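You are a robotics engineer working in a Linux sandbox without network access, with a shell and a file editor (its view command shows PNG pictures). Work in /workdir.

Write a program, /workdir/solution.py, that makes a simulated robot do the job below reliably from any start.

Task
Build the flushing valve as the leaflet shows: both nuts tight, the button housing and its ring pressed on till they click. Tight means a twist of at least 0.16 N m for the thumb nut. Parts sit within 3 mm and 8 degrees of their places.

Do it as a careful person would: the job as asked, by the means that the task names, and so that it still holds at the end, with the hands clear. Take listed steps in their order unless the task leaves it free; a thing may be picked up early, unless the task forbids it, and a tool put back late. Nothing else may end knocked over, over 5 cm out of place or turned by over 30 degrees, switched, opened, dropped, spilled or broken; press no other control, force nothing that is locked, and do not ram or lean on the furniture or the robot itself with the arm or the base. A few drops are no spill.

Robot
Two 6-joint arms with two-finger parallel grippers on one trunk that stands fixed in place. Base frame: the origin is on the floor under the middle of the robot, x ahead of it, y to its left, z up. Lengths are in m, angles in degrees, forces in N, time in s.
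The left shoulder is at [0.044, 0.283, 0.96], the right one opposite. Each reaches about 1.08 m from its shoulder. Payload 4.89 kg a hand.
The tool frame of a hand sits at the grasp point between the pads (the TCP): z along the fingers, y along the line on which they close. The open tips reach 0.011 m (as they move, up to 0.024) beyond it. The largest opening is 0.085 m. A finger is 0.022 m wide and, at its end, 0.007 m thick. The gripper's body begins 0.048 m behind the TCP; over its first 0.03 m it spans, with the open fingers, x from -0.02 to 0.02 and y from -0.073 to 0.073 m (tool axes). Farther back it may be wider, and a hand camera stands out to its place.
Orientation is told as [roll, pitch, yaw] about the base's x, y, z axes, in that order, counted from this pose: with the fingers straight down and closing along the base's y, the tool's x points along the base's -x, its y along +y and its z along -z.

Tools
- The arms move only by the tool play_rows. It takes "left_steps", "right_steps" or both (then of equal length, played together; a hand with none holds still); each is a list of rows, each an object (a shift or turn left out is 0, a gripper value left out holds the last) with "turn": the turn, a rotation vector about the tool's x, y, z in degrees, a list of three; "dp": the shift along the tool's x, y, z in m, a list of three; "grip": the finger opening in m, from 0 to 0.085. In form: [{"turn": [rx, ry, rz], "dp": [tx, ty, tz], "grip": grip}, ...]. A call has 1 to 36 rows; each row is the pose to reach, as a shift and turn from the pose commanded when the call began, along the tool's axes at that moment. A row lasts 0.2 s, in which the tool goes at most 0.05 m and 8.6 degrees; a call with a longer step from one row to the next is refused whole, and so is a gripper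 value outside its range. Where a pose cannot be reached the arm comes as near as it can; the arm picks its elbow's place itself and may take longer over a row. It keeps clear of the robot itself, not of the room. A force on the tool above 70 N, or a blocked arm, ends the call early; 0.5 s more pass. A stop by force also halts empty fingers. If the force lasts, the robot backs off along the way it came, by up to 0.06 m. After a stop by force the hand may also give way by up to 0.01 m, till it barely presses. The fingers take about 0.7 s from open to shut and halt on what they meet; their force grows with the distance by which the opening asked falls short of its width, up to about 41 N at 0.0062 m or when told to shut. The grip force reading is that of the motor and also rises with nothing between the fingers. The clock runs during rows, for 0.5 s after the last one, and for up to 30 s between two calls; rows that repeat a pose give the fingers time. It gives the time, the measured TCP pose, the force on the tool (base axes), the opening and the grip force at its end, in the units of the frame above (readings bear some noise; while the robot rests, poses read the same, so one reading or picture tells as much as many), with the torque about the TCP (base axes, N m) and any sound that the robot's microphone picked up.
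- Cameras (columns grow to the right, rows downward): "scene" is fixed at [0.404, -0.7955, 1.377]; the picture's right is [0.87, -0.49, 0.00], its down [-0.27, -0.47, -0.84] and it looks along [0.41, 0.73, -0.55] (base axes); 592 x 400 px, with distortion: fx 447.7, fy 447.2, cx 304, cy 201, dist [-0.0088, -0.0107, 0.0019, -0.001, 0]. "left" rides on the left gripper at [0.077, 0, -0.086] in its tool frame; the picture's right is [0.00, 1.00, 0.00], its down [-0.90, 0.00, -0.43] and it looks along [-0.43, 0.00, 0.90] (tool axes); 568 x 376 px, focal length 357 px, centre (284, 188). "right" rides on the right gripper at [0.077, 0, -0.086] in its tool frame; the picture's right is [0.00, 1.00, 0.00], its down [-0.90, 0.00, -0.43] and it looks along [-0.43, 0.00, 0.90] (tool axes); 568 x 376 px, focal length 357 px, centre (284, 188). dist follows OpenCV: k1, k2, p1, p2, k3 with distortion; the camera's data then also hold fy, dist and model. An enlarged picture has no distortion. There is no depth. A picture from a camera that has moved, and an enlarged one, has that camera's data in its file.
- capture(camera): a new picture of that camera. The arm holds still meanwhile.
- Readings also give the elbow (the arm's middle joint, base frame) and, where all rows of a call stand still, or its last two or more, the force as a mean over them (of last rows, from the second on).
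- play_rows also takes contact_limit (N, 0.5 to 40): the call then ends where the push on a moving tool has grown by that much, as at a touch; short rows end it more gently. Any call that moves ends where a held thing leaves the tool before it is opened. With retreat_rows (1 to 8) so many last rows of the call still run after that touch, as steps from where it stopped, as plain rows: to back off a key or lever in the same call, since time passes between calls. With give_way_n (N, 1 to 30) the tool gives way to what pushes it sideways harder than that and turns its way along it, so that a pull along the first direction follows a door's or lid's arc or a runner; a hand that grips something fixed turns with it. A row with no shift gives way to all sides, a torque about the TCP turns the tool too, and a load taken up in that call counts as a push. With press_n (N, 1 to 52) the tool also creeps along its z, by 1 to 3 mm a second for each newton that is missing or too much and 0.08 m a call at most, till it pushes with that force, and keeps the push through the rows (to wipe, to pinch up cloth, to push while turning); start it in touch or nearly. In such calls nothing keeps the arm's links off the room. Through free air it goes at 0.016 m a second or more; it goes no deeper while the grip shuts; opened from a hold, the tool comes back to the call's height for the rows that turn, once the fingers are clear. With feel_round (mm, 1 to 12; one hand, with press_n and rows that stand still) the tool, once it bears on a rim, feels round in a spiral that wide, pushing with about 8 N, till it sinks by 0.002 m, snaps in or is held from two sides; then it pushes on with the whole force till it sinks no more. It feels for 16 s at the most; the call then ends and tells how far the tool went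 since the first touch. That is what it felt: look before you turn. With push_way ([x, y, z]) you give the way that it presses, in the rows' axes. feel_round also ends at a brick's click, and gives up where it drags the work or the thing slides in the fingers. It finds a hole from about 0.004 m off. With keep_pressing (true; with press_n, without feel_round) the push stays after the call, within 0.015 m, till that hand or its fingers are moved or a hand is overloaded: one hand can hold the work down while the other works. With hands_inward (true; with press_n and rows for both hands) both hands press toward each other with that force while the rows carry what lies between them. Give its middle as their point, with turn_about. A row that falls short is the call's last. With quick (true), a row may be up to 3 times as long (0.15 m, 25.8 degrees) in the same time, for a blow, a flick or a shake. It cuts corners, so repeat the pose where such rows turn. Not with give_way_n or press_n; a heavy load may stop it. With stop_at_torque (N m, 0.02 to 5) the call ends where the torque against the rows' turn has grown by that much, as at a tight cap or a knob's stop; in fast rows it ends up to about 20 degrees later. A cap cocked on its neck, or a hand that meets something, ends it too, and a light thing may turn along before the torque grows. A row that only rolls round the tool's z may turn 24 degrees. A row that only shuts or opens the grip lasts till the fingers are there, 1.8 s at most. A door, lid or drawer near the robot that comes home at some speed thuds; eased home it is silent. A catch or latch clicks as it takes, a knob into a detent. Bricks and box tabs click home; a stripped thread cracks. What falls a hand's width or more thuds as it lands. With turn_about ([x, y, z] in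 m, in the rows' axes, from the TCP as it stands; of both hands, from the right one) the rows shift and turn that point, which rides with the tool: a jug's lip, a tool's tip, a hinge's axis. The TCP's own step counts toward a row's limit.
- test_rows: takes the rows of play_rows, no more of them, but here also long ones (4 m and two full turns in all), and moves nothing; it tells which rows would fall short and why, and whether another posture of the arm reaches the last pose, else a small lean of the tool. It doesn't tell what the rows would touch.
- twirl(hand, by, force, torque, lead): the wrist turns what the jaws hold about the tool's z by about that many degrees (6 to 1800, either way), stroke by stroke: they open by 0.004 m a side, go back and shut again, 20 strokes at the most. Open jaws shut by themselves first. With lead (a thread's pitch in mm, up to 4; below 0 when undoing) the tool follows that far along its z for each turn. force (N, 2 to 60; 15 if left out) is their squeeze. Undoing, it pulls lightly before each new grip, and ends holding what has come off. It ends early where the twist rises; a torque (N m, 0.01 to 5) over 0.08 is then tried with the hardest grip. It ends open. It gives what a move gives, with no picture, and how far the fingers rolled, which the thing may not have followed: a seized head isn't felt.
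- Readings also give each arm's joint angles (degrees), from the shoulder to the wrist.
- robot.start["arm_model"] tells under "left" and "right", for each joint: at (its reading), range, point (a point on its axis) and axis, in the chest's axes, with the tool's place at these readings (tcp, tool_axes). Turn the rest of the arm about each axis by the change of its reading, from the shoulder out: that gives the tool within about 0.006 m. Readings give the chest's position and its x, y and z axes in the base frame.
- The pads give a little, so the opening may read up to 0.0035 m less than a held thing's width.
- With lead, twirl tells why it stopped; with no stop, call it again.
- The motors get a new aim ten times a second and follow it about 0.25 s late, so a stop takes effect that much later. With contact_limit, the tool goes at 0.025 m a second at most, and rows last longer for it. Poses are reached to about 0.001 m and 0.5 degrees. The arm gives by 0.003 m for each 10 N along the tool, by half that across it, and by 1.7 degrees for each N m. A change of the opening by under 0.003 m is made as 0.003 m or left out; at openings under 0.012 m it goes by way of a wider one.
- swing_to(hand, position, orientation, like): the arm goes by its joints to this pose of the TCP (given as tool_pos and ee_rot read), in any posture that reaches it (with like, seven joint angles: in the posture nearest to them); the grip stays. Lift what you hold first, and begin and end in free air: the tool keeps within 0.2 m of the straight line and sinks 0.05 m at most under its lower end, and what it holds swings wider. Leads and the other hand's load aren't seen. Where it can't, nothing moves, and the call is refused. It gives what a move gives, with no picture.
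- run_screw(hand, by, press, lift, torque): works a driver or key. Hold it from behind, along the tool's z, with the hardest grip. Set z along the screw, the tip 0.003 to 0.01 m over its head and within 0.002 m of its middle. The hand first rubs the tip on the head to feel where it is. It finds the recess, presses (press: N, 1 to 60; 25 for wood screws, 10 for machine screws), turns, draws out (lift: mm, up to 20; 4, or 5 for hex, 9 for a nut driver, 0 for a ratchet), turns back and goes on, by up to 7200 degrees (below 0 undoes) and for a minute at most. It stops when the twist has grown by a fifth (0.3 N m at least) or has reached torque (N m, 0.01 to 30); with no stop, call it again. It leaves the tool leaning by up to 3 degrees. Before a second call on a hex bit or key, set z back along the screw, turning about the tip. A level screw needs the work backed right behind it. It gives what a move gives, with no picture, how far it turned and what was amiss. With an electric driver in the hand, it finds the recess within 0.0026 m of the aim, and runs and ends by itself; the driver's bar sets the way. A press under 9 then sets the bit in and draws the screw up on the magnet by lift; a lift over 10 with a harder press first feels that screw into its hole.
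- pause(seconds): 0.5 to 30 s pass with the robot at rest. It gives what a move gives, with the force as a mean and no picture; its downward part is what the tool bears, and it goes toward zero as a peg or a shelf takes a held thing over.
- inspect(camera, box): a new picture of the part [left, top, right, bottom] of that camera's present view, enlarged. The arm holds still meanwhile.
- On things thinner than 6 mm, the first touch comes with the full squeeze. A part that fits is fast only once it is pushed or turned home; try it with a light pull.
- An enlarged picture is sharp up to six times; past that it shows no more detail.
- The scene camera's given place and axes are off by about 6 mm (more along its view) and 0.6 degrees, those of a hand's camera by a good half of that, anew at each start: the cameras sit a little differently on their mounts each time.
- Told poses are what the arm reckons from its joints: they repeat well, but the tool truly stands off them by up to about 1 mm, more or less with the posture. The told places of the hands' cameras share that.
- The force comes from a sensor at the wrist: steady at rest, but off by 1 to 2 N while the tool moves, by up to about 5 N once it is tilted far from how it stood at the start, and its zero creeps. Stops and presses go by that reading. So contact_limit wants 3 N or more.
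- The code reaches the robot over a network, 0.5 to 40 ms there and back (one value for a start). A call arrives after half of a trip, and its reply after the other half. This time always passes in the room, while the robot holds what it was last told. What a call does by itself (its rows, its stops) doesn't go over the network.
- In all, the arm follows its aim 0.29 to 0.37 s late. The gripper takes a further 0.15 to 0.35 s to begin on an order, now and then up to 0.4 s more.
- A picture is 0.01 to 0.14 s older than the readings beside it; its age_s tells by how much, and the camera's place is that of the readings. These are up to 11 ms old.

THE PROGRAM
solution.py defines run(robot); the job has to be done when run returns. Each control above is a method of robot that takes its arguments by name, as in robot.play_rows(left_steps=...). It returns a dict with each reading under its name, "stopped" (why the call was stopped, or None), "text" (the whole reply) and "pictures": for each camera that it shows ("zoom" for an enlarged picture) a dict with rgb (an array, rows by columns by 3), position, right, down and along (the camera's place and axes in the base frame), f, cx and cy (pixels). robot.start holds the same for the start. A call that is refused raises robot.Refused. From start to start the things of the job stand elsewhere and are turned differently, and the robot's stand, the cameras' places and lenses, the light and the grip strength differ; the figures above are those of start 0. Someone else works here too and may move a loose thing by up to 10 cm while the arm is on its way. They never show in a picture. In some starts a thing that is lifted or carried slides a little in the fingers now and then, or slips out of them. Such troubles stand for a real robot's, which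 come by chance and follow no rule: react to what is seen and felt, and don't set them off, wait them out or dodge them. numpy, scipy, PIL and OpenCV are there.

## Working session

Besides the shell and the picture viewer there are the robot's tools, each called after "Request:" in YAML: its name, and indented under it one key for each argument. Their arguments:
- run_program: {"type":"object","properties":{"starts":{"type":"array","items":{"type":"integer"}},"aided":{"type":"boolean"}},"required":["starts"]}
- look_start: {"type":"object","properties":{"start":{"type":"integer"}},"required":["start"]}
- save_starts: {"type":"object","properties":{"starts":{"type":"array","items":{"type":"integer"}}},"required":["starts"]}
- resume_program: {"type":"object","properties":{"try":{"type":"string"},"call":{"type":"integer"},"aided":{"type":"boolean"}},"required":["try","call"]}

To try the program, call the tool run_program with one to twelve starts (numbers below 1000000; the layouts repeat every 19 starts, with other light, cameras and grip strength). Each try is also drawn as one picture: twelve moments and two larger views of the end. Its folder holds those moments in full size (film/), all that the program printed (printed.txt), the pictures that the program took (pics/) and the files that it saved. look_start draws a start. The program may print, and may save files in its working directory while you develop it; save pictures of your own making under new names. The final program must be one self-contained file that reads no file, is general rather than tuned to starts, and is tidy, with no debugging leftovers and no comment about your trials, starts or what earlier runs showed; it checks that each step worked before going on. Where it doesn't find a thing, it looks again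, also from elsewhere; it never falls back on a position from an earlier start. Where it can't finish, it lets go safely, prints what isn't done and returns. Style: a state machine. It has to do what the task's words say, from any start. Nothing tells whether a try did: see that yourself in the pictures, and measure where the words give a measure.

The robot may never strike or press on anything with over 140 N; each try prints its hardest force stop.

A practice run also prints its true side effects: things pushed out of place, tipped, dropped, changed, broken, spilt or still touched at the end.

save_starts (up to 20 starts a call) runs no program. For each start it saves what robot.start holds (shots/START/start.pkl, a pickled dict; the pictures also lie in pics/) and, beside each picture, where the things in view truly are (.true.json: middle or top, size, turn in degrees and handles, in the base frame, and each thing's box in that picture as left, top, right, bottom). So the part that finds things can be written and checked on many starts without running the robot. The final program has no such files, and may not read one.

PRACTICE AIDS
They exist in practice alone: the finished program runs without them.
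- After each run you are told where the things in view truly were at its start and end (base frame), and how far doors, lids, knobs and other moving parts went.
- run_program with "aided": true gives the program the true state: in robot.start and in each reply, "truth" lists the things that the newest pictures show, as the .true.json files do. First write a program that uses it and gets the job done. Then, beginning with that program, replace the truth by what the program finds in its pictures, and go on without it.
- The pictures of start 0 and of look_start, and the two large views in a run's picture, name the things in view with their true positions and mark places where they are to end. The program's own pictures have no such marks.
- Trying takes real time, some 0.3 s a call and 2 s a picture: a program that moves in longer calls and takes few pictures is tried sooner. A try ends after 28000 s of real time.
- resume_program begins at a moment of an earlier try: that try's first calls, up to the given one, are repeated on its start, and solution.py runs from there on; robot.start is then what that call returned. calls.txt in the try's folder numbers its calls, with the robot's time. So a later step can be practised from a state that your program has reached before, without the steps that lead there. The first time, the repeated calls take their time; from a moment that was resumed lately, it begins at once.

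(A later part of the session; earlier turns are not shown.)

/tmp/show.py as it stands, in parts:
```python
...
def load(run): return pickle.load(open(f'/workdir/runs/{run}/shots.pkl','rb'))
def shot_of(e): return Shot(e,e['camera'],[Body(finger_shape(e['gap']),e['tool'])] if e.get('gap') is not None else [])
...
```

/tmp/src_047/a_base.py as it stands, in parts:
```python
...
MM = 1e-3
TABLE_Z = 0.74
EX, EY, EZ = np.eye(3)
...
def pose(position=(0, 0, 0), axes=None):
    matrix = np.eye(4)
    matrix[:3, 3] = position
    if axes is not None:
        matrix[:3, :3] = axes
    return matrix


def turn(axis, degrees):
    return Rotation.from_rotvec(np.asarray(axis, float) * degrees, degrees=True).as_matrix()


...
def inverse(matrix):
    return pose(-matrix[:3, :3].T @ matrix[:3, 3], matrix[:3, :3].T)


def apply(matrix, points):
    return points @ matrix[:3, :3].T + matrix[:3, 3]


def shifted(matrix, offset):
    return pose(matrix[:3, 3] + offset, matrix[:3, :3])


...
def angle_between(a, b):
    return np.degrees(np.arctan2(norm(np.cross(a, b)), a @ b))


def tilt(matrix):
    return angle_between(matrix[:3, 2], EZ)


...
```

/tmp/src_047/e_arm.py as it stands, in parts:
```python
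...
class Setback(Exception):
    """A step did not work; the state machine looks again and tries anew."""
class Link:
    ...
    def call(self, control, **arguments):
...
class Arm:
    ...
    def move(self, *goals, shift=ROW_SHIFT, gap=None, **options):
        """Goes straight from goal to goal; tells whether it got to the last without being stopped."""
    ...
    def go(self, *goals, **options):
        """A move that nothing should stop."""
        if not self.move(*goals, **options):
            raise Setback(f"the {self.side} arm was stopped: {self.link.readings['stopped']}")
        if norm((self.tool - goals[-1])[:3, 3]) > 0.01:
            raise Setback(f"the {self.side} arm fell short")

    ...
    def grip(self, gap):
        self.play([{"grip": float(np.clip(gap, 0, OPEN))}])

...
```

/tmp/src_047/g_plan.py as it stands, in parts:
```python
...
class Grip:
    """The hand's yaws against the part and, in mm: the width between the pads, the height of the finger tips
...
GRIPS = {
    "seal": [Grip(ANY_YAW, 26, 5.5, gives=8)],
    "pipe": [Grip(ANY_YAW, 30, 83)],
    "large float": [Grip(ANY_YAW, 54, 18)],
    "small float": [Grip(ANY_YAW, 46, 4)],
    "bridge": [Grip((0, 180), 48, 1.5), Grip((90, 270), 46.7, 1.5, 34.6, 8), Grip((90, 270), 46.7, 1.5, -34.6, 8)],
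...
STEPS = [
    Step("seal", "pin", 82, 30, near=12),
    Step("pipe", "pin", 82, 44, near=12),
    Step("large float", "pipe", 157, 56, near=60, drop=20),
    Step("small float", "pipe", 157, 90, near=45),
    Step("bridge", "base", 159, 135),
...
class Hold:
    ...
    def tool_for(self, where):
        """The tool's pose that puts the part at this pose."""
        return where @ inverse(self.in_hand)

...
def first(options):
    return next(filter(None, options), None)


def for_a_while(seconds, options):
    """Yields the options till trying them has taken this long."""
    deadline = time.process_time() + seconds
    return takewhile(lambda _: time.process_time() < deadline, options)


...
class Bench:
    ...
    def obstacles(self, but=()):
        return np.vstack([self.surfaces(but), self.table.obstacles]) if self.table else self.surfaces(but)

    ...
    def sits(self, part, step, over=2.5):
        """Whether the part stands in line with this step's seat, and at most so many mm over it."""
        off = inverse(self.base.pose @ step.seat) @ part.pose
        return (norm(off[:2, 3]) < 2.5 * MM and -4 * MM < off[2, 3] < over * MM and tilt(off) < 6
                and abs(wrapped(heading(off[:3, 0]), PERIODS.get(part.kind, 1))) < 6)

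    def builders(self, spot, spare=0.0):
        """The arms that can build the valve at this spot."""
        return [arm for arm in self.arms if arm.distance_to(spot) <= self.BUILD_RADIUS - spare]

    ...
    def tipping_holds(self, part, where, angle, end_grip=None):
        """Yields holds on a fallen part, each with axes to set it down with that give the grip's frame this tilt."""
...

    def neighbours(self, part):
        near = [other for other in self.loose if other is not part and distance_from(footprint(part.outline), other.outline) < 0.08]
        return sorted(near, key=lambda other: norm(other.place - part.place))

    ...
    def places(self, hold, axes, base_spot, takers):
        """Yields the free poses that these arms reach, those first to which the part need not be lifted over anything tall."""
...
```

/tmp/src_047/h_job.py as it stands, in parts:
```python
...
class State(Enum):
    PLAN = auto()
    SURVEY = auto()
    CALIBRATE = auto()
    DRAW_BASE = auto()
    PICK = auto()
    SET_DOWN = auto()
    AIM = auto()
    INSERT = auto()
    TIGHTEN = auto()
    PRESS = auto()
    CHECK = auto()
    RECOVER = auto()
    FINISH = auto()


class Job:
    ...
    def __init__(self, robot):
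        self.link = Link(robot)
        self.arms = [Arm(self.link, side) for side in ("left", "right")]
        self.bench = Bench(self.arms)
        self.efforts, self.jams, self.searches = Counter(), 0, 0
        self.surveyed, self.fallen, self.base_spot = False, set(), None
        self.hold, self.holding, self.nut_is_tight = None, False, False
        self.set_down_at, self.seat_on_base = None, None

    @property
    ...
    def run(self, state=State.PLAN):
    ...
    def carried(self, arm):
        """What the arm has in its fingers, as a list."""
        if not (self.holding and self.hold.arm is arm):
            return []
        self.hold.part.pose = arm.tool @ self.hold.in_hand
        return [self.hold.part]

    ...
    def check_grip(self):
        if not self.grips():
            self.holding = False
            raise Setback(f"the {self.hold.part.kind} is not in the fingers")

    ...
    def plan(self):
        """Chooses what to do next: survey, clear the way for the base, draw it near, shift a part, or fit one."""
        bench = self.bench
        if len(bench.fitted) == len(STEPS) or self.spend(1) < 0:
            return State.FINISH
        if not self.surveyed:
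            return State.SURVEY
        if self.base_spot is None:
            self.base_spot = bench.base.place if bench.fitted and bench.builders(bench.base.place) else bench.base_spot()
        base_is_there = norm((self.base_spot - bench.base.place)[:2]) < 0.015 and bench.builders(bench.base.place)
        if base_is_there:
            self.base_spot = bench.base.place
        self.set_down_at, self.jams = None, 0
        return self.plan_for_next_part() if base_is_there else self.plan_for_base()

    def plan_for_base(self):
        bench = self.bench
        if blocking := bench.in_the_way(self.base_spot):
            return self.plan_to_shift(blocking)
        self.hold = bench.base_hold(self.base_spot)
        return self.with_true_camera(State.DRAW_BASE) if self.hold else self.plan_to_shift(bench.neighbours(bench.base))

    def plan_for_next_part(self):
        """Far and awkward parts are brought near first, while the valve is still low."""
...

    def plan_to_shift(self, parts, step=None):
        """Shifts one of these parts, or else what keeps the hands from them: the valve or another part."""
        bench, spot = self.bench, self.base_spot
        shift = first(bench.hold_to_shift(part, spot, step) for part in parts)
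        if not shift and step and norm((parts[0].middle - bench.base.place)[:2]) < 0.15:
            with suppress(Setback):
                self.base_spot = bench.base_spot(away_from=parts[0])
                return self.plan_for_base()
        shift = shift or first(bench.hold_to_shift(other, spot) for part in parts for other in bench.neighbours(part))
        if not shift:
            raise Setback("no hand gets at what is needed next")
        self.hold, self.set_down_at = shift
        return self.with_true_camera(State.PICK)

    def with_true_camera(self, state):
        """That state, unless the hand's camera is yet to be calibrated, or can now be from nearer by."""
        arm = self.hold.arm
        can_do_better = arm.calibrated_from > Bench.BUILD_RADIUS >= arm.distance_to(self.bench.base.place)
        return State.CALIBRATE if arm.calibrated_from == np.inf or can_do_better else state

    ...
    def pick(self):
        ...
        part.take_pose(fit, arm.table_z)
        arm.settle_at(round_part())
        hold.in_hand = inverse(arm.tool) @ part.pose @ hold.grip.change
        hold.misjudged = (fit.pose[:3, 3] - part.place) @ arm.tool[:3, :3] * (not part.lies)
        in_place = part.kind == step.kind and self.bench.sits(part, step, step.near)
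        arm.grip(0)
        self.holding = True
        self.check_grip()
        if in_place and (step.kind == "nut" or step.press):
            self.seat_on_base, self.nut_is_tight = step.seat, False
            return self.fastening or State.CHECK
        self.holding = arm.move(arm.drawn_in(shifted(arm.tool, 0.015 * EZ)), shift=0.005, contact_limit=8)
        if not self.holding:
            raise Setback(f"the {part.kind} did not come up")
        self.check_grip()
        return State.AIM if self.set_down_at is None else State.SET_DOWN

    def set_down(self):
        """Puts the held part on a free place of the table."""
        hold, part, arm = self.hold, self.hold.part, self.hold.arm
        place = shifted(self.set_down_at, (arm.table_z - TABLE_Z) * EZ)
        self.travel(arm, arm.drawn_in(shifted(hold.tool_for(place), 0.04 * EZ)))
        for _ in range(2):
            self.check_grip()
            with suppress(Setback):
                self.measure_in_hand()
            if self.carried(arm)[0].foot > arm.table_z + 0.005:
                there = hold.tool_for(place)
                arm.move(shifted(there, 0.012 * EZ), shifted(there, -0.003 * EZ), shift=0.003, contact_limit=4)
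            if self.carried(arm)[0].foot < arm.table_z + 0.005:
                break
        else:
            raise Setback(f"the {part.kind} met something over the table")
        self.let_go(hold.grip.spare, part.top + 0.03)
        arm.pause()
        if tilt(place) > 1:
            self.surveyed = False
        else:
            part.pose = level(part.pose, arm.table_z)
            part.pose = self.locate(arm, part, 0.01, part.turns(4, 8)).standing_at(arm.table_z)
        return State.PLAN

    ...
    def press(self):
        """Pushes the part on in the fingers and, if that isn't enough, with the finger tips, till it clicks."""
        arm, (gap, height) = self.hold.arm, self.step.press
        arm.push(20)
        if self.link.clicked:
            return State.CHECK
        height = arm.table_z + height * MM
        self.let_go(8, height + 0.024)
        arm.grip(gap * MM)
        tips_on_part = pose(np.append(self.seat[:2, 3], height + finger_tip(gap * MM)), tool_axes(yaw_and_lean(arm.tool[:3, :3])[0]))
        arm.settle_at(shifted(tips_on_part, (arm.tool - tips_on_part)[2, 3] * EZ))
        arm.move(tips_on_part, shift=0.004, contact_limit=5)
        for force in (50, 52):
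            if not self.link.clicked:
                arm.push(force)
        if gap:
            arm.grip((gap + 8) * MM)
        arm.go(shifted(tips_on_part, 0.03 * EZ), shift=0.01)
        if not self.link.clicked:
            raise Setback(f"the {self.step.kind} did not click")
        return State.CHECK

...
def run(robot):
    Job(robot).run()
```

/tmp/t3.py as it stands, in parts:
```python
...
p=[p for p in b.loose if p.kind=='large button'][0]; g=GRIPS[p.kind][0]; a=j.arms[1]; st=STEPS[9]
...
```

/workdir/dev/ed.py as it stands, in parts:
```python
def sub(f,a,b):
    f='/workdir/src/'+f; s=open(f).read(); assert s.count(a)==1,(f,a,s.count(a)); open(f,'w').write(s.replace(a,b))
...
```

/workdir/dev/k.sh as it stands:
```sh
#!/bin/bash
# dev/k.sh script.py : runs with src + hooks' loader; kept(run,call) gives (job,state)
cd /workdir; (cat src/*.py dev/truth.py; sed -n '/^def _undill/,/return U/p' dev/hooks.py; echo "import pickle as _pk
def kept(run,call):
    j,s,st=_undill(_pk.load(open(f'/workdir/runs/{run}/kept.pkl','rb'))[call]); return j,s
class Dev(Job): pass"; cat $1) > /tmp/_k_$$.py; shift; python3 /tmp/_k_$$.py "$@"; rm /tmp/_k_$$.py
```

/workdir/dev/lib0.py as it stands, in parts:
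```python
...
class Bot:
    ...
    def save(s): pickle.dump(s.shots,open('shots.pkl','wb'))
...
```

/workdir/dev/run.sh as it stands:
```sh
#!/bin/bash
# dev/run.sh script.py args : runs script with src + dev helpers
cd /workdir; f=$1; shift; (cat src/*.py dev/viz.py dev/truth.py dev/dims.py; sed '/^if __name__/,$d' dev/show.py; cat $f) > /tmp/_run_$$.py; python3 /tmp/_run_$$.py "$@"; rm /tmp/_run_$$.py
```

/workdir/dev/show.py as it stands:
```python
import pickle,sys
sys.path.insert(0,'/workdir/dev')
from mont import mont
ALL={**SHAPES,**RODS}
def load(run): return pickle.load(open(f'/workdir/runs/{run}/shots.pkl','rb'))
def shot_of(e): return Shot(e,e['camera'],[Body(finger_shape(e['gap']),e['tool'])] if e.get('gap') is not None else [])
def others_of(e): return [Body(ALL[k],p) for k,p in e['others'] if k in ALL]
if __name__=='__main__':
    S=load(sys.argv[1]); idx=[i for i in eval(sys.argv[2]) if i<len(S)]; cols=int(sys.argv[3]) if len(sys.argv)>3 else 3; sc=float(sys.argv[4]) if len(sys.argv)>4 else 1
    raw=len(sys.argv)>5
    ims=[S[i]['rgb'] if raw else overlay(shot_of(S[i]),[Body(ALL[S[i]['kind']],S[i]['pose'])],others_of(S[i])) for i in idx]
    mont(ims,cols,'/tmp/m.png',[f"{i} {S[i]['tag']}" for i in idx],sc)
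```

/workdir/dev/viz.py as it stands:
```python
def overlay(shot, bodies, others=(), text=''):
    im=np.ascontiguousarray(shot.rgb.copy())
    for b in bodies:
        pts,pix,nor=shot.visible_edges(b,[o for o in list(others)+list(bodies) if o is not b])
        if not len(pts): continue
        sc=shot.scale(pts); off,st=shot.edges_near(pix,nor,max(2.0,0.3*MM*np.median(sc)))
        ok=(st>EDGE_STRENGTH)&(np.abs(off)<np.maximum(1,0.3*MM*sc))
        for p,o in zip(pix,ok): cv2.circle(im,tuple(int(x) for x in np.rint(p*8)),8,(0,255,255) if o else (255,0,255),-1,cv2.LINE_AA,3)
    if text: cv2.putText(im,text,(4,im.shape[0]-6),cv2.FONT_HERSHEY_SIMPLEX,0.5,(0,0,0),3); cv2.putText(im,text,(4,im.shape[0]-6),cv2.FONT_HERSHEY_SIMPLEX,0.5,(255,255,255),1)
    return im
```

View /tmp/m.png

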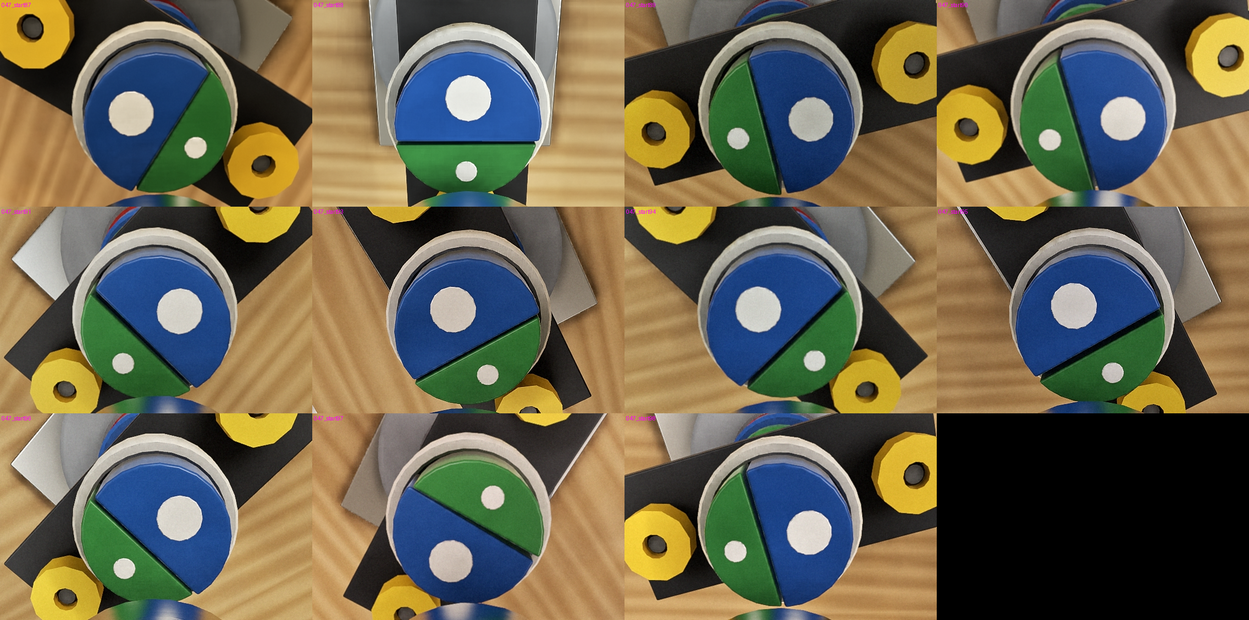

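```bash
cd /workdir && grep -n "fit[0-9]* bridge" runs/047_start92/log.txt | awk '$6>0.8 || $7>0.8' | cut -c1-150 | tail -22; grep -n "over seat" runs/047_start92/log.txt | tail -12 | head -4; grep -n '"bridge"' -A6 src/b_shapes.py | head -30; cat dev/showm.py | head -20
```

```text
267:[ 631.1 #478]     fit148 bridge sup 0.33 c 0.09 d [-1.6 -1.4  0.1] r [-0. -0. 94.] at [ 918.4 -251.4  740.1]
268:[ 631.1 #478]     fit149 bridge sup 0.33 c 0.09 d [-0.2 -0.   0.2] r [-0. -0. -0.] at [ 918.2 -251.4  740.3]
269:[ 631.1 #478]     fit150 bridge sup 0.46 c 0.19 d [ 4.   2.2 -0.2] r [11.8  4.5 -1. ] at [ 922.2 -250.2  740.2]
270:[ 631.1 #478]     fit151 bridge sup 0.58 c 0.15 d [ 5.  -2.2 -8.4] r [12.   2.2 -1. ] at [ 927.2 -253.5  731.8]
271:[ 631.1 #478]     fit152 bridge sup 0.58 c 0.16 d [ 1.3  0.5 -1.7] r [11.7 -0.2 -0.1] at [ 928.5 -254.   730.3]
273:[ 636.6 #483]     fit154 bridge sup 0.30 c 0.27 d [-7.  -9.3  0.1] r [ 0.   1.8 -0.5] at [ 838.2 -184.2  876.4]
274:[ 636.6 #483]     fit155 bridge sup 0.30 c 0.27 d [ 1.7  2.5 -0.1] r [16.5 -0.6  0.1] at [ 839.9 -182.8  876.5]
275:[ 679.0 #514]     fit156 bridge sup 0.51 c 0.35 d [-2.1 -3.5 -1.2] r [ 0.1  0.1 96.1] at [ 922.9 -218.5  738.8]
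276:[ 679.0 #514]     fit157 bridge sup 0.48 c 0.33 d [-0.2 -0.1 -0.1] r [0.  0.1 0.3] at [ 922.7 -218.6  738.8]
277:[ 679.0 #514]     fit158 bridge sup 0.94 c 0.89 d [-2.3  0.8  6.8] r [17.   6.7  0.9] at [ 920.6 -218.7  745.8]
278:[ 679.0 #514]     fit159 bridge sup 0.94 c 0.89 d [-0.1  1.   0.3] r [12.   0.1 -0. ] at [ 920.5 -218.8  746.1]
304:[ 761.3 #560]     fit169 bridge sup 0.40 c 0.38 d [-5.4  4.  -1.5] r [-1.1  0.6 -0.2] at [ 749.7 -156.6  874.8]
305:[ 761.3 #560]     fit170 bridge sup 0.50 c 0.41 d [-7.3  3.4  6.4] r [12.3 -0.3  0. ] at [ 742.4 -154.2  881.4]
306:[ 761.3 #560]     fit171 bridge sup 0.53 c 0.42 d [ 0.8 -1.5  1.5] r [ 8.4 -0.8  0. ] at [ 743.2 -156.8  883. ]
312:[ 784.2 #580]     fit177 bridge sup 0.71 c 0.67 d [ 2.2 -2.2 -1. ] r [ 0.   0.  86.1] at [ 917.2 -222.2  739. ]
313:[ 784.2 #580]     fit178 bridge sup 0.73 c 0.67 d [ 0.3 -0.3 -0.4] r [-0. -0. -0.] at [ 917.5 -222.5  738.6]
316:[ 784.2 #580]     fit181 bridge sup 0.82 c 0.72 d [-0.6  1.8  0.9] r [11.9  1.7 -0.4] at [ 916.9 -221.7  739.6]
317:[ 784.2 #580]     fit182 bridge sup 0.90 c 0.67 d [ 6.2 -5.4 -8.2] r [11.  -2.7 -0.5] at [ 923.1 -228.1  731.5]
327:[ 811.3 #601]     fit188 bridge sup 0.98 c 0.96 d [ 1.1 -0.5 -0.1] r [-0.2  0.1  8.3] at [ 916.7 -220.7  741.2]
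328:[ 813.6 #604]     fit189 bridge sup 0.96 c 0.94 d [-0.   0.1 -0.1] r [-0.1  0.1 -0. ] at [ 916.7 -220.7  741.2]
333:[ 824.2 #611]     fit190 bridge sup 0.92 c 0.88 d [ 0.   0.2 -3.1] r [ 0.1 -0.2  0.1] at [ 769.6 -236.4  914.7]
343:[ 838.4 #624]     fit193 bridge sup 0.90 c 0.87 d [-0.4  0.  -0.5] r [-0. -0.  0.] at [ 755.2 -160.7  875.8]
177:[ 419.4 #299]     over seat 20.99  F [-0.1  0.   0.4]
178:[ 419.4 #299]     over seat 20.99  F [-0.1  0.   0.4]
198:[ 455.2 #328]     over seat -0.12  F [-0.5 -0.6  2.9]
199:[ 455.2 #328]     over seat -0.12  F [-0.5 -0.6  2.9]
156:    "bridge": Shape(same_upside_down=True).slab(58, 24, 10, hole=16).circles((16, 0), (16, 10))
157-                                          .circles((4.7, 10), at=(45, 0)).circles((4.7, 10), at=(-45, 0)),
158-    "nut": Shape().circles((8, 0), (12.3, 4.8), (12.3, 17), (4.2, 17), (4.2, 0))
159-                  .tube(4.2, 8, 0, 4.8).tube(4.2, 12.3, 4.8, 17),
160-    "housing": Shape().circles((21, 0), (16.3, 0), (24.5, 20), (24.5, 35.2), (21.4, 36), (20.6, 35.2), (20.6, 26))
161-                      .tube(15.1, 21, 0, 20).tube(0, 24.5, 20, 26).tube(20.6, 24.5, 26, 35.2)
162-                      .tube(21.4, 23.7, 34.7, 36),
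# dev/run.sh dev/showm.py cols scale RUN:idx ... (idx with r suffix = raw)
ims=[];tags=[];C={}
for a in sys.argv[3:]:
    r,i=a.split(':'); raw=i.endswith('r'); i=int(i.rstrip('r')); e=C.setdefault(r,None) or C.__setitem__(r,load(r)) or C[r]; e=e[i]
    ims.append(e['rgb'] if raw or 'kind' not in e else overlay(shot_of(e),[Body(ALL[e['kind']],e['pose'])],others_of(e))); tags.append(f"{r[4:]} {i} {e['tag']}")
mont(ims,int(sys.argv[1]),'/tmp/m.png',tags,float(sys.argv[2]))
```

```bash
cd /workdir && grep -n "fit[0-9]* bridge" runs/047_start92/log.txt | awk '{for(i=1;i<=NF;i++) if($i=="sup" && $(i+1)>0.9) print}' | cut -c1-110 | head -12; grep -A14 "AIM housing" runs/047_start92/log.txt | grep "over seat" | head -3
```

```text
33:[  34.4 #36]     fit29 bridge sup 0.92 c 0.79 d [ 8.9  1.5 -6.8] r [ 0.3  0.1 89. ] at [ 983.9 -428.5  733.
111:[ 291.2 #200]     fit70 bridge sup 0.98 c 0.95 d [ 5.9 -2.7  0.8] r [ 0.2 -0.2  7.7] at [ 983.  -431.4  74
112:[ 293.4 #203]     fit71 bridge sup 0.96 c 0.94 d [ 0.3 -0.5 -0.3] r [-0.  -0.2 -0.1] at [ 983.2 -431.7  74
117:[ 301.8 #211]     fit72 bridge sup 0.95 c 0.86 d [ 2.1 -0.2 -0.3] r [ 0.1 -0.3  0.1] at [ 932.2 -430.4  78
120:[ 309.2 #216]     fit73 bridge sup 0.98 c 0.96 d [-0.   0.1 -0.3] r [ 0.1 -0.2  8. ] at [ 930.7 -429.9  74
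207:[ 466.2 #337]     fit102 bridge sup 0.96 c 0.95 d [-0.6 -0.3 -0.3] r [0.1 0.1 8. ] at [ 930. -430.  741.]
208:[ 468.6 #340]     fit103 bridge sup 0.96 c 0.94 d [ 0.7 -0.  -0.4] r [ 0.   0.  -0.1] at [ 930.6 -430.1  7
277:[ 679.0 #514]     fit158 bridge sup 0.94 c 0.89 d [-2.3  0.8  6.8] r [17.   6.7  0.9] at [ 920.6 -218.7  7
278:[ 679.0 #514]     fit159 bridge sup 0.94 c 0.89 d [-0.1  1.   0.3] r [12.   0.1 -0. ] at [ 920.5 -218.8  7
327:[ 811.3 #601]     fit188 bridge sup 0.98 c 0.96 d [ 1.1 -0.5 -0.1] r [-0.2  0.1  8.3] at [ 916.7 -220.7  7
328:[ 813.6 #604]     fit189 bridge sup 0.96 c 0.94 d [-0.   0.1 -0.1] r [-0.1  0.1 -0. ] at [ 916.7 -220.7  7
333:[ 824.2 #611]     fit190 bridge sup 0.92 c 0.88 d [ 0.   0.2 -3.1] r [ 0.1 -0.2  0.1] at [ 769.6 -236.4  9
[1321.9 #761]     over seat -0.08  F [-0.4 -0.3  1.1]
[1321.9 #761]     over seat -0.08  F [-0.4 -0.3  1.1]
```

```bash
cd /workdir && dev/run.sh dev/showm.py 2 1.1 047_start92:102r 047_start92:103r 047_start92:188r 047_start92:189r
```

```text
(no output)
```

View /tmp/m.png

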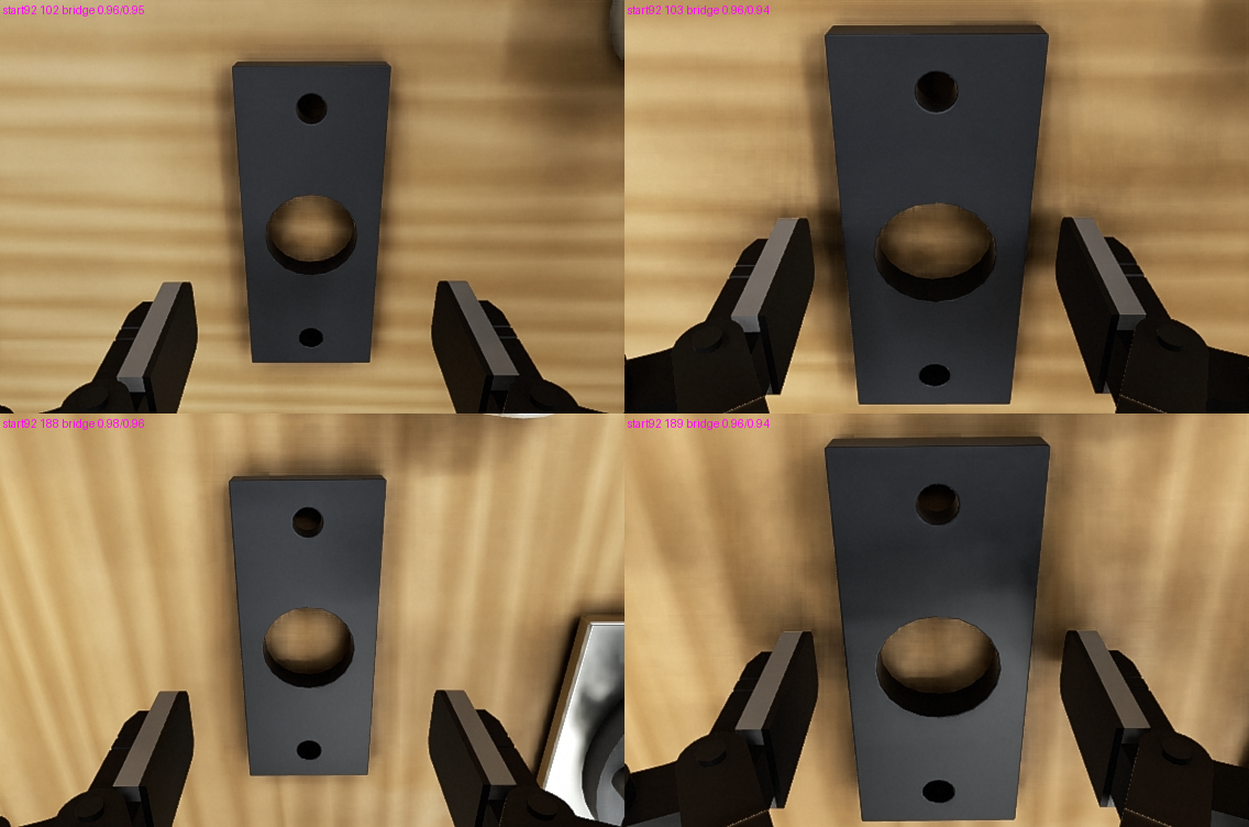

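```bash
cd /workdir && cat > /tmp/c.py <<'EOF'
import cv2
S=load('047_start92'); ims=[]
def rect(e,z,x0,x1,y0,y1,res=0.06):
    s=shot_of(e); xs=np.arange(x0,x1,res); ys=np.arange(y0,y1,res); X,Y=np.meshgrid(xs,ys,indexing='ij')
    P=e['pose'].copy()
    if (inverse(P)@e['camera'])[0,3]<0: P=P@pose(axes=turn(EZ,180))
    pts=apply(P,np.stack([-X,Y,0*X+z],-1).reshape(-1,3)*MM); c=apply(inverse(e['camera']),pts)
    u=(e['f']*c[:,0]/c[:,2]+e['cx']-.5).reshape(X.shape).astype('f4'); v=(e['f']*c[:,1]/c[:,2]+e['cy']-.5).reshape(X.shape).astype('f4')
    im=cv2.remap(e['rgb'],u,v,cv2.INTER_CUBIC); return (255*(im/255.)**0.5).astype('u1')
for i in (102,103,188,189): ims.append(rect(S[i],10,-20,20,-20,20,0.1))
for i in (102,103,188,189): ims.append(rect(S[i],10,-55,-35,-10,10,0.05))
from PIL import Image
Image.fromarray(np.vstack([np.hstack(ims[:4]),np.hstack(ims[4:])])).save('/tmp/m.png')
EOF
dev/run.sh /tmp/c.py
```

```text
(no output)
```

View /tmp/m.png

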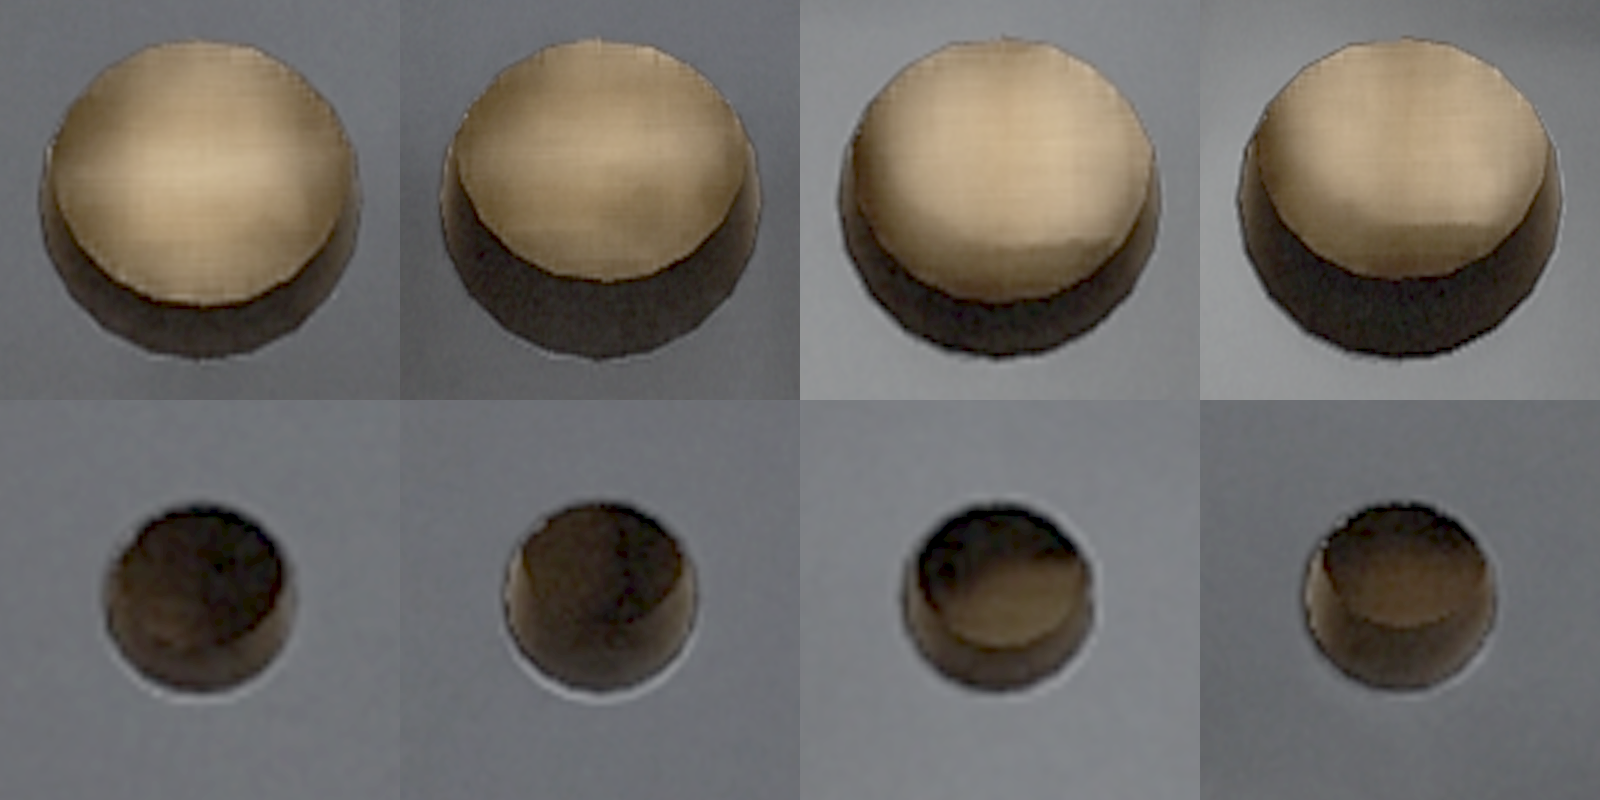

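```bash
cd /workdir && grep "twirl" runs/047_start92/log.txt | cut -c1-330 | head -7; grep -n "def take_pose" -B2 -A14 src/*.py; grep -n "def resting" -A8 src/*.py; grep -n "did not click" -A8 runs/047_start92/log.txt | head -12 | cut -c1-150; grep -n "PLAN" runs/047_start92/log.txt | sed -n '/#7[6-9][0-9]\]\|#8[0-4][0-9]\]/p'
```

```text
[ 930.3 #649]     twirl {'hand': 'right', 'by': 1800, 'force': 15, 'torque': 0.22, 'lead': 1.25} stopped= None [] F [-0.6, 0.3, 0.7] T [-0.03, -0.1, 0.01] z [0.8004, -0.1636, 0.9177] [0.5, -0.2, -139.6] gap 0.0377
[ 995.9 #651]     twirl {'hand': 'right', 'by': 1800, 'force': 15, 'torque': 0.22, 'lead': 1.25} stopped= None [] F [-1.0, -0.4, 0.2] T [0.04, -0.17, 0.01] z [0.8024, -0.1642, 0.9186] [0.1, -0.3, -140.0] gap 0.0372
[1033.4 #653]     twirl {'hand': 'right', 'by': 1800, 'force': 15, 'torque': 0.22, 'lead': 1.25} stopped= the twist at the wrist rose to the torque asked for [] F [-0.6, 0.2, 0.4] T [-0.04, -0.09, 0.02] z [0.8021, -0.1642, 0.9209] [-0.4, -0.4, -11.0] gap 0.0372
[1188.3 #729]     twirl {'hand': 'right', 'by': 1800, 'force': 15, 'torque': 0.22, 'lead': 1.25} stopped= None [] F [-0.6, -0.4, -0.1] T [0.04, -0.14, -0.01] z [0.7124, -0.1484, 0.9186] [0.4, -0.4, -134.9] gap 0.0377
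[1253.2 #731]     twirl {'hand': 'right', 'by': 1800, 'force': 15, 'torque': 0.22, 'lead': 1.25} stopped= None [] F [-0.8, -0.7, 0.4] T [0.1, -0.14, -0.01] z [0.712, -0.1496, 0.9197] [-0.4, -0.7, -134.9] gap 0.0377
[1290.5 #733]     twirl {'hand': 'right', 'by': 1800, 'force': 15, 'torque': 0.22, 'lead': 1.25} stopped= the twist at the wrist rose to the torque asked for [] F [-0.2, -0.6, 0.3] T [0.09, -0.06, -0.01] z [0.711, -0.1485, 0.9207] [0.2, 0.4, -18.4] gap 0.0372
src/f_survey.py-71-        return fit
src/f_survey.py-72-
src/f_survey.py:73:    def take_pose(self, fit, table_z):
src/f_survey.py-74-        """Takes the pose of the fit, made to rest on the table if it nearly does."""
src/f_survey.py-75-        self.pose = fit.pose
src/f_survey.py-76-        if self.foot < table_z + 4.5 * MM:
src/f_survey.py-77-            self.pose = shifted(self.pose, fit.sight * (table_z - self.foot) / fit.sight[2])
src/f_survey.py-78-            if tilt(self.pose) < 2.5:
src/f_survey.py-79-                self.pose = fit.standing_at(table_z)
src/f_survey.py-80-        if self.lies and self.kind not in PERIODS:
src/f_survey.py-81-            self.pose = pose(self.place, turn(EZ, heading(self.pose[:3, 2])) @ turn(EY, tilt(self.pose)))
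src/f_survey.py-82-
src/f_survey.py-83-
src/f_survey.py-84-def footprint(*outlines):
src/f_survey.py-85-    """The convex outline, seen from above, round all these points."""
src/f_survey.py-86-    return cv2.convexHull(np.vstack(outlines)[:, :2].astype(np.float32))
src/f_survey.py-87-
src/f_survey.py:21:def resting(kind, spot, axes):
src/f_survey.py-22-    """The pose of a part that rests on the table with these axes and its middle over the spot."""
src/f_survey.py-23-    return pose(spot - axes @ MIDDLES[kind] * [1, 1, 0] - (SHAPES[kind].outline @ axes[2]).min() * EZ, axes)
src/f_survey.py-24-
src/f_survey.py-25-
src/f_survey.py-26-class Part(Body):
src/f_survey.py-27-    def __init__(self, kind, where, shape=None):
src/f_survey.py-28-        super().__init__(shape or SHAPES[kind], where)
src/f_survey.py-29-        self.kind = kind
467:[1349.6 #775]   SETBACK the housing did not click
468-[1349.6 #775] RECOVER housing right
469-[1352.7 #777] PLAN 
470-[1352.7 #777]     -> SURVEY None None 0.0s
471-[1352.7 #777] SURVEY 
472-[1357.7 #780]     fit249 ? sup 0.80 c 0.78 d [-0.2  0.3 -0.4] r [ 0.3  0.3 30. ] at [ 755.7 -157.5  741. ]
473-[1357.7 #780]     fit250 ? sup 0.79 c 0.77 d [-0.  0. -0.] r [0. 0. 0.] at [ 755.6 -157.5  740.9]
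474-[1357.7 #782]     fit251 housing sup 0.82 c 0.75 d [-0.7 -1.  -0. ] r [-0.3  0.2 -0. ] at [ 755.  -158.6  886.3]
475-[1357.7 #782]     fit252 housing sup 0.83 c 0.77 d [ 0.   5.2 -0.6] r [12.   1.3 11.9] at [ 755.  -158.6  886.2]
--
496:[1439.4 #839]   SETBACK the housing did not click
497-[1439.4 #839] RECOVER housing right
469:[1352.7 #777] PLAN 
481:[1399.5 #815] PLAN 
498:[1442.5 #841] PLAN 
```

```bash
cd /workdir && cat > /tmp/e.py <<'EOF'
from ed import *
sub('g_plan.py','''    def neighbours(self, part):''','''    def hold_to_turn_over(self, bridge, base_spot):
        """A hold near one end of the bridge, and a pose past the upright from which it falls onto its other face."""
        grips = [Grip((0, 180), 48, 1.5, x) for x in (30, -30)]
        shifts = ((hold, where) for grip in grips for hold, axes in self.tipping_holds(bridge, bridge.pose, 115, grip)
                  if axes[2, 0] * grip.x > 0 for where in self.places(hold, axes, base_spot, self.builders(base_spot)))
        return first(shifts)

    def neighbours(self, part):''')
sub('h_job.py','''    PICK = auto()
''','''    PICK = auto()
    TAKE_OFF = auto()
''')
sub('h_job.py','''        self.set_down_at, self.seat_on_base = None, None
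''','''        self.set_down_at, self.seat_on_base, self.bridge_is_upside_down = None, None, False
''')
sub('h_job.py','''        return self.plan_for_next_part() if base_is_there else self.plan_for_base()
''','''        if not base_is_there:
            return self.plan_for_base()
        return self.plan_to_turn_bridge() if self.bridge_is_upside_down else self.plan_for_next_part()
''')
sub('h_job.py','''    def plan_to_shift(self, parts, step=None):''','''    def plan_to_turn_bridge(self):
        """Takes the valve apart down to the bridge, and turns that over on the table."""
        bench, step = self.bench, self.step
        parts = [part for part in bench.loose if part.kind == step.kind]
        if on_valve := [part for part in parts if bench.sits(part, step, step.near)]:
            return self.plan_to_shift(on_valve)
        if step.kind != "bridge":
            bench.loose.append(bench.fitted.pop())
            return State.PLAN
        if not (shift := bench.hold_to_turn_over(parts[0], self.base_spot)):
            return self.plan_to_shift(parts)
        self.hold, self.set_down_at = shift
        return self.with_true_camera(State.PICK)

    def plan_to_shift(self, parts, step=None):''')
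sub('h_job.py','''        if in_place and (step.kind == "nut" or step.press):
''','''        if in_place and self.bridge_is_upside_down:
            return State.TAKE_OFF
        if in_place and (step.kind == "nut" or step.press):
''')
sub('h_job.py','''    def set_down(self):
''','''    def take_off(self):
        """Lifts the held part off the valve; a nut is undone first."""
        hold, arm = self.hold, self.hold.arm
        if hold.part.kind == "nut":
            self.holding, over_pipe = False, 5 * MM
            arm.grip(hold.grip.opening)
            arm.go(shifted(arm.tool, over_pipe * EZ))
            hold.in_hand = shifted(hold.in_hand, over_pipe * EZ)
            for _ in range(6):
                if not self.holding:
                    r = self.link.call("twirl", hand=arm.side, by=-1800, force=15, torque=0.6, lead=-self.NUT_PITCH)
                    print(r["text"][:900])
                    self.holding = self.grips()
        self.check_grip()
        rise = self.bench.valve_top + 0.005 - self.carried(arm)[0].foot
        self.holding = arm.move(shifted(arm.tool, rise * EZ), shift=0.004, contact_limit=8)
        if not self.holding:
            raise Setback(f"the {hold.part.kind} did not come off")
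        return State.SET_DOWN

    def set_down(self):
''')
sub('h_job.py','''        if tilt(place) > 1:
            self.surveyed = False
''','''        if tilt(place) > 1:
            self.surveyed = False
            self.bridge_is_upside_down &= part.kind != "bridge"
''')
sub('h_job.py','''        if not self.link.clicked:
            raise Setback(f"the {self.step.kind} did not click")
''','''        if not self.link.clicked:
            # The bridge's faces look alike, but only one of them holds the housing.
            self.bridge_is_upside_down = self.step.kind == "housing" and "bridge" in self.fallen
            raise Setback(f"the {self.step.kind} did not click")
''')
EOF
PYTHONPATH=dev python3 /tmp/e.py; cat > /tmp/b.py <<'EOF'
j,s=kept('047_start92',815); b=j.bench; j.bridge_is_upside_down=True; j.efforts=Counter()
for _ in range(12):
    t=time.time(); st=j.plan(); h=j.hold
    print(st,len(b.fitted),h and (h.part.kind,h.arm.side,h.grip.x,h.grip.width,round(angle_between(h.tool_for(h.part.pose)[:3,2],-EZ))),j.set_down_at is not None and (np.round(j.set_down_at[:3,3],3),round(tilt(j.set_down_at)),round(angle_between(h.tool_for(j.set_down_at)[:3,2],-EZ))),round(time.time()-t,1))
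    if st is State.PICK:
        h.part.pose=j.set_down_at
        if tilt(j.set_down_at)>1: break
EOF
dev/k.sh /tmp/b.py
```

```text
State.PICK 7 ('housing', 'right', 0, 49, 0) (array([ 0.78 , -0.025,  0.74 ]), 0, 0) 0.2
State.PLAN 6 ('housing', 'right', 0, 49, 0) False 0.0
State.PICK 6 ('nut', 'left', 0, 24.5, 0) (array([ 0.645, -0.055,  0.74 ]), 0, 0) 0.4
State.PLAN 5 ('nut', 'left', 0, 24.5, 0) False 0.0
State.PICK 5 ('nut', 'right', 0, 24.5, 0) (array([ 0.885, -0.19 ,  0.74 ]), 0, 0) 0.4
State.PLAN 4 ('nut', 'right', 0, 24.5, 0) False 0.0
State.PICK 4 ('bridge', 'right', 0, 48, 0) (array([ 0.84, -0.34,  0.74]), 0, 0) 0.1
State.PICK 4 ('bridge', 'right', 0, 48, 0) (array([ 0.84, -0.37,  0.74]), 0, 0) 0.3
State.PICK 4 ('bridge', 'right', 0, 48, 0) (array([ 0.87 , -0.385,  0.74 ]), 0, 0) 0.3
State.PICK 4 ('bridge', 'right', 0, 48, 0) (array([ 0.84 , -0.385,  0.74 ]), 0, 0) 0.3
State.PICK 4 ('bridge', 'right', 0, 48, 0) (array([ 0.825, -0.355,  0.74 ]), 0, 0) 0.3
State.PICK 4 ('bridge', 'right', 0, 48, 0) (array([ 0.825, -0.385,  0.74 ]), 0, 0) 0.3
```

```bash
cd /workdir && cat > /tmp/b.py <<'EOF'
j,s=kept('047_start92',815); b=j.bench
br=b.fitted[4]; b.loose+=b.fitted[4:]; del b.fitted[4:]
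b.loose=[p for p in b.loose if p.kind not in('nut','housing')]
for yaw in range(0,180,30):
  br.pose=pose((0.84,-0.34,TABLE_Z),turn(EZ,yaw))
  for x in (30,-30):
    g=Grip((0,180),48,1.5,x)
    H=list(b.tipping_holds(br,br.pose,115,g))
    print(yaw,x,[(round(angle_between(h.tool_for(br.pose)[:3,2],-EZ)),round(axes[2,0]*x),len(list(islice(b.places(h,axes,j.base_spot,b.builders(j.base_spot)),3)))) for h,axes in H])
EOF
dev/k.sh /tmp/b.py
```

```text
0 30 []
0 -30 []
30 30 []
30 -30 [(48, 27, 3), (58, 27, 3), (53, 27, 3)]
60 30 []
60 -30 [(48, 27, 3), (58, 27, 3), (53, 27, 3)]
90 30 []
90 -30 [(48, 27, 3), (58, 27, 3), (53, 27, 3)]
120 30 []
120 -30 []
150 30 [(48, 27, 3), (58, 27, 3), (53, 27, 3)]
150 -30 []
```

```bash
cd /workdir && cat > /tmp/e.py <<'EOF'
from ed import *
s=open('/workdir/src/g_plan.py').read()
a=s.index("    def hold_to_turn_over"); b=s.index("    def neighbours")
new='''    def turning_holds(self, bridge, where):
        """Yields holds near one end of the bridge, each with axes past the upright from which it falls onto its other face."""
        for x in (30, -30):
            holds = self.tipping_holds(bridge, where, 115, Grip((0, 180), 48, 1.5, x))
            yield from ((hold, axes) for hold, axes in holds if axes[2, 0] * x > 0)

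    def hold_to_take_apart(self, part, base_spot):
        """A hold and a pose that take a part off the valve, if there are any.
        The bridge goes to where it can be turned over, and from there onto its other face."""
        builders, is_bridge = self.builders(base_spot), part.kind == "bridge"
        upright = self.holds(part, part.pose, builders, GRIPS[part.kind][0], 0, self.obstacles(but=[part]))
        turning = self.turning_holds(part, part.pose) if is_bridge and part.foot < TABLE_Z + 0.03 else ()
        return first((hold, where) for hold, axes in for_a_while(10, chain(turning, ((hold, np.eye(3)) for hold in upright)))
                     for where in self.places(hold, axes, base_spot, builders)
                     if not is_bridge or tilt(where) > 90 or first(self.turning_holds(part, where)))

'''
open('/workdir/src/g_plan.py','w').write(s[:a]+new+s[b:])
s=open('/workdir/src/h_job.py').read()
a=s.index("    def plan_to_turn_bridge"); b=s.index("    def plan_to_shift")
new='''    def plan_to_turn_bridge(self):
        """Takes the valve apart down to the bridge, and turns that over on the table."""
        bench, step = self.bench, self.step
        parts = [part for part in bench.loose
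                 if part.kind == step.kind and (part.kind == "bridge" or bench.sits(part, step, step.near))]
        if not parts:
            bench.loose.append(bench.fitted.pop())
            return State.PLAN
        if not (shift := bench.hold_to_take_apart(parts[0], self.base_spot)):
            return self.plan_to_shift(parts)
        self.hold, self.set_down_at = shift
        return self.with_true_camera(State.PICK)

'''
open('/workdir/src/h_job.py','w').write(s[:a]+new+s[b:])
EOF
PYTHONPATH=dev python3 /tmp/e.py; cat > /tmp/b.py <<'EOF'
j,s=kept('047_start92',815); b=j.bench; j.bridge_is_upside_down=True; j.efforts=Counter()
for _ in range(12):
    t=time.time(); st=j.plan(); h=j.hold
    print(st,len(b.fitted),h and (h.part.kind,h.arm.side,h.grip.x,h.grip.width,round(angle_between(h.tool_for(h.part.pose)[:3,2],-EZ))),j.set_down_at is not None and (np.round(j.set_down_at[:3,3],3),round(tilt(j.set_down_at)),round(angle_between(h.tool_for(j.set_down_at)[:3,2],-EZ))),round(time.time()-t,1))
    if st is State.PICK:
        h.part.pose=j.set_down_at
        if tilt(j.set_down_at)>1: break
EOF
dev/k.sh /tmp/b.py
cat > /tmp/x.py <<'EOF'
FROM=('047_start92',815)
def body(job,state):
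    job.efforts=Counter(); job.hold=None; job.PATIENCE=16; job.bridge_is_upside_down=True
    del STEPS[8:]
    job.run()
EOF
dev/build.sh dev/truth.py dev/hooks.py dev/resume.py /tmp/x.py
```

```text
State.PICK 7 ('housing', 'right', 0, 49, 0) (array([ 0.78 , -0.025,  0.74 ]), 0, 0) 0.2
State.PLAN 6 ('housing', 'right', 0, 49, 0) False 0.0
State.PICK 6 ('nut', 'right', 0, 24.5, 0) (array([ 0.645, -0.055,  0.74 ]), 0, 0) 0.2
State.PLAN 5 ('nut', 'right', 0, 24.5, 0) False 0.0
State.PICK 5 ('nut', 'right', 0, 24.5, 0) (array([ 0.885, -0.19 ,  0.74 ]), 0, 0) 0.2
State.PLAN 4 ('nut', 'right', 0, 24.5, 0) False 0.0
State.PICK 4 ('bridge', 'right', 0, 48, 0) (array([ 0.84, -0.34,  0.74]), 0, 0) 0.4
State.PICK 4 ('bridge', 'right', 30, 48, 48) (array([ 0.844, -0.372,  0.797]), 115, 67) 0.1
```

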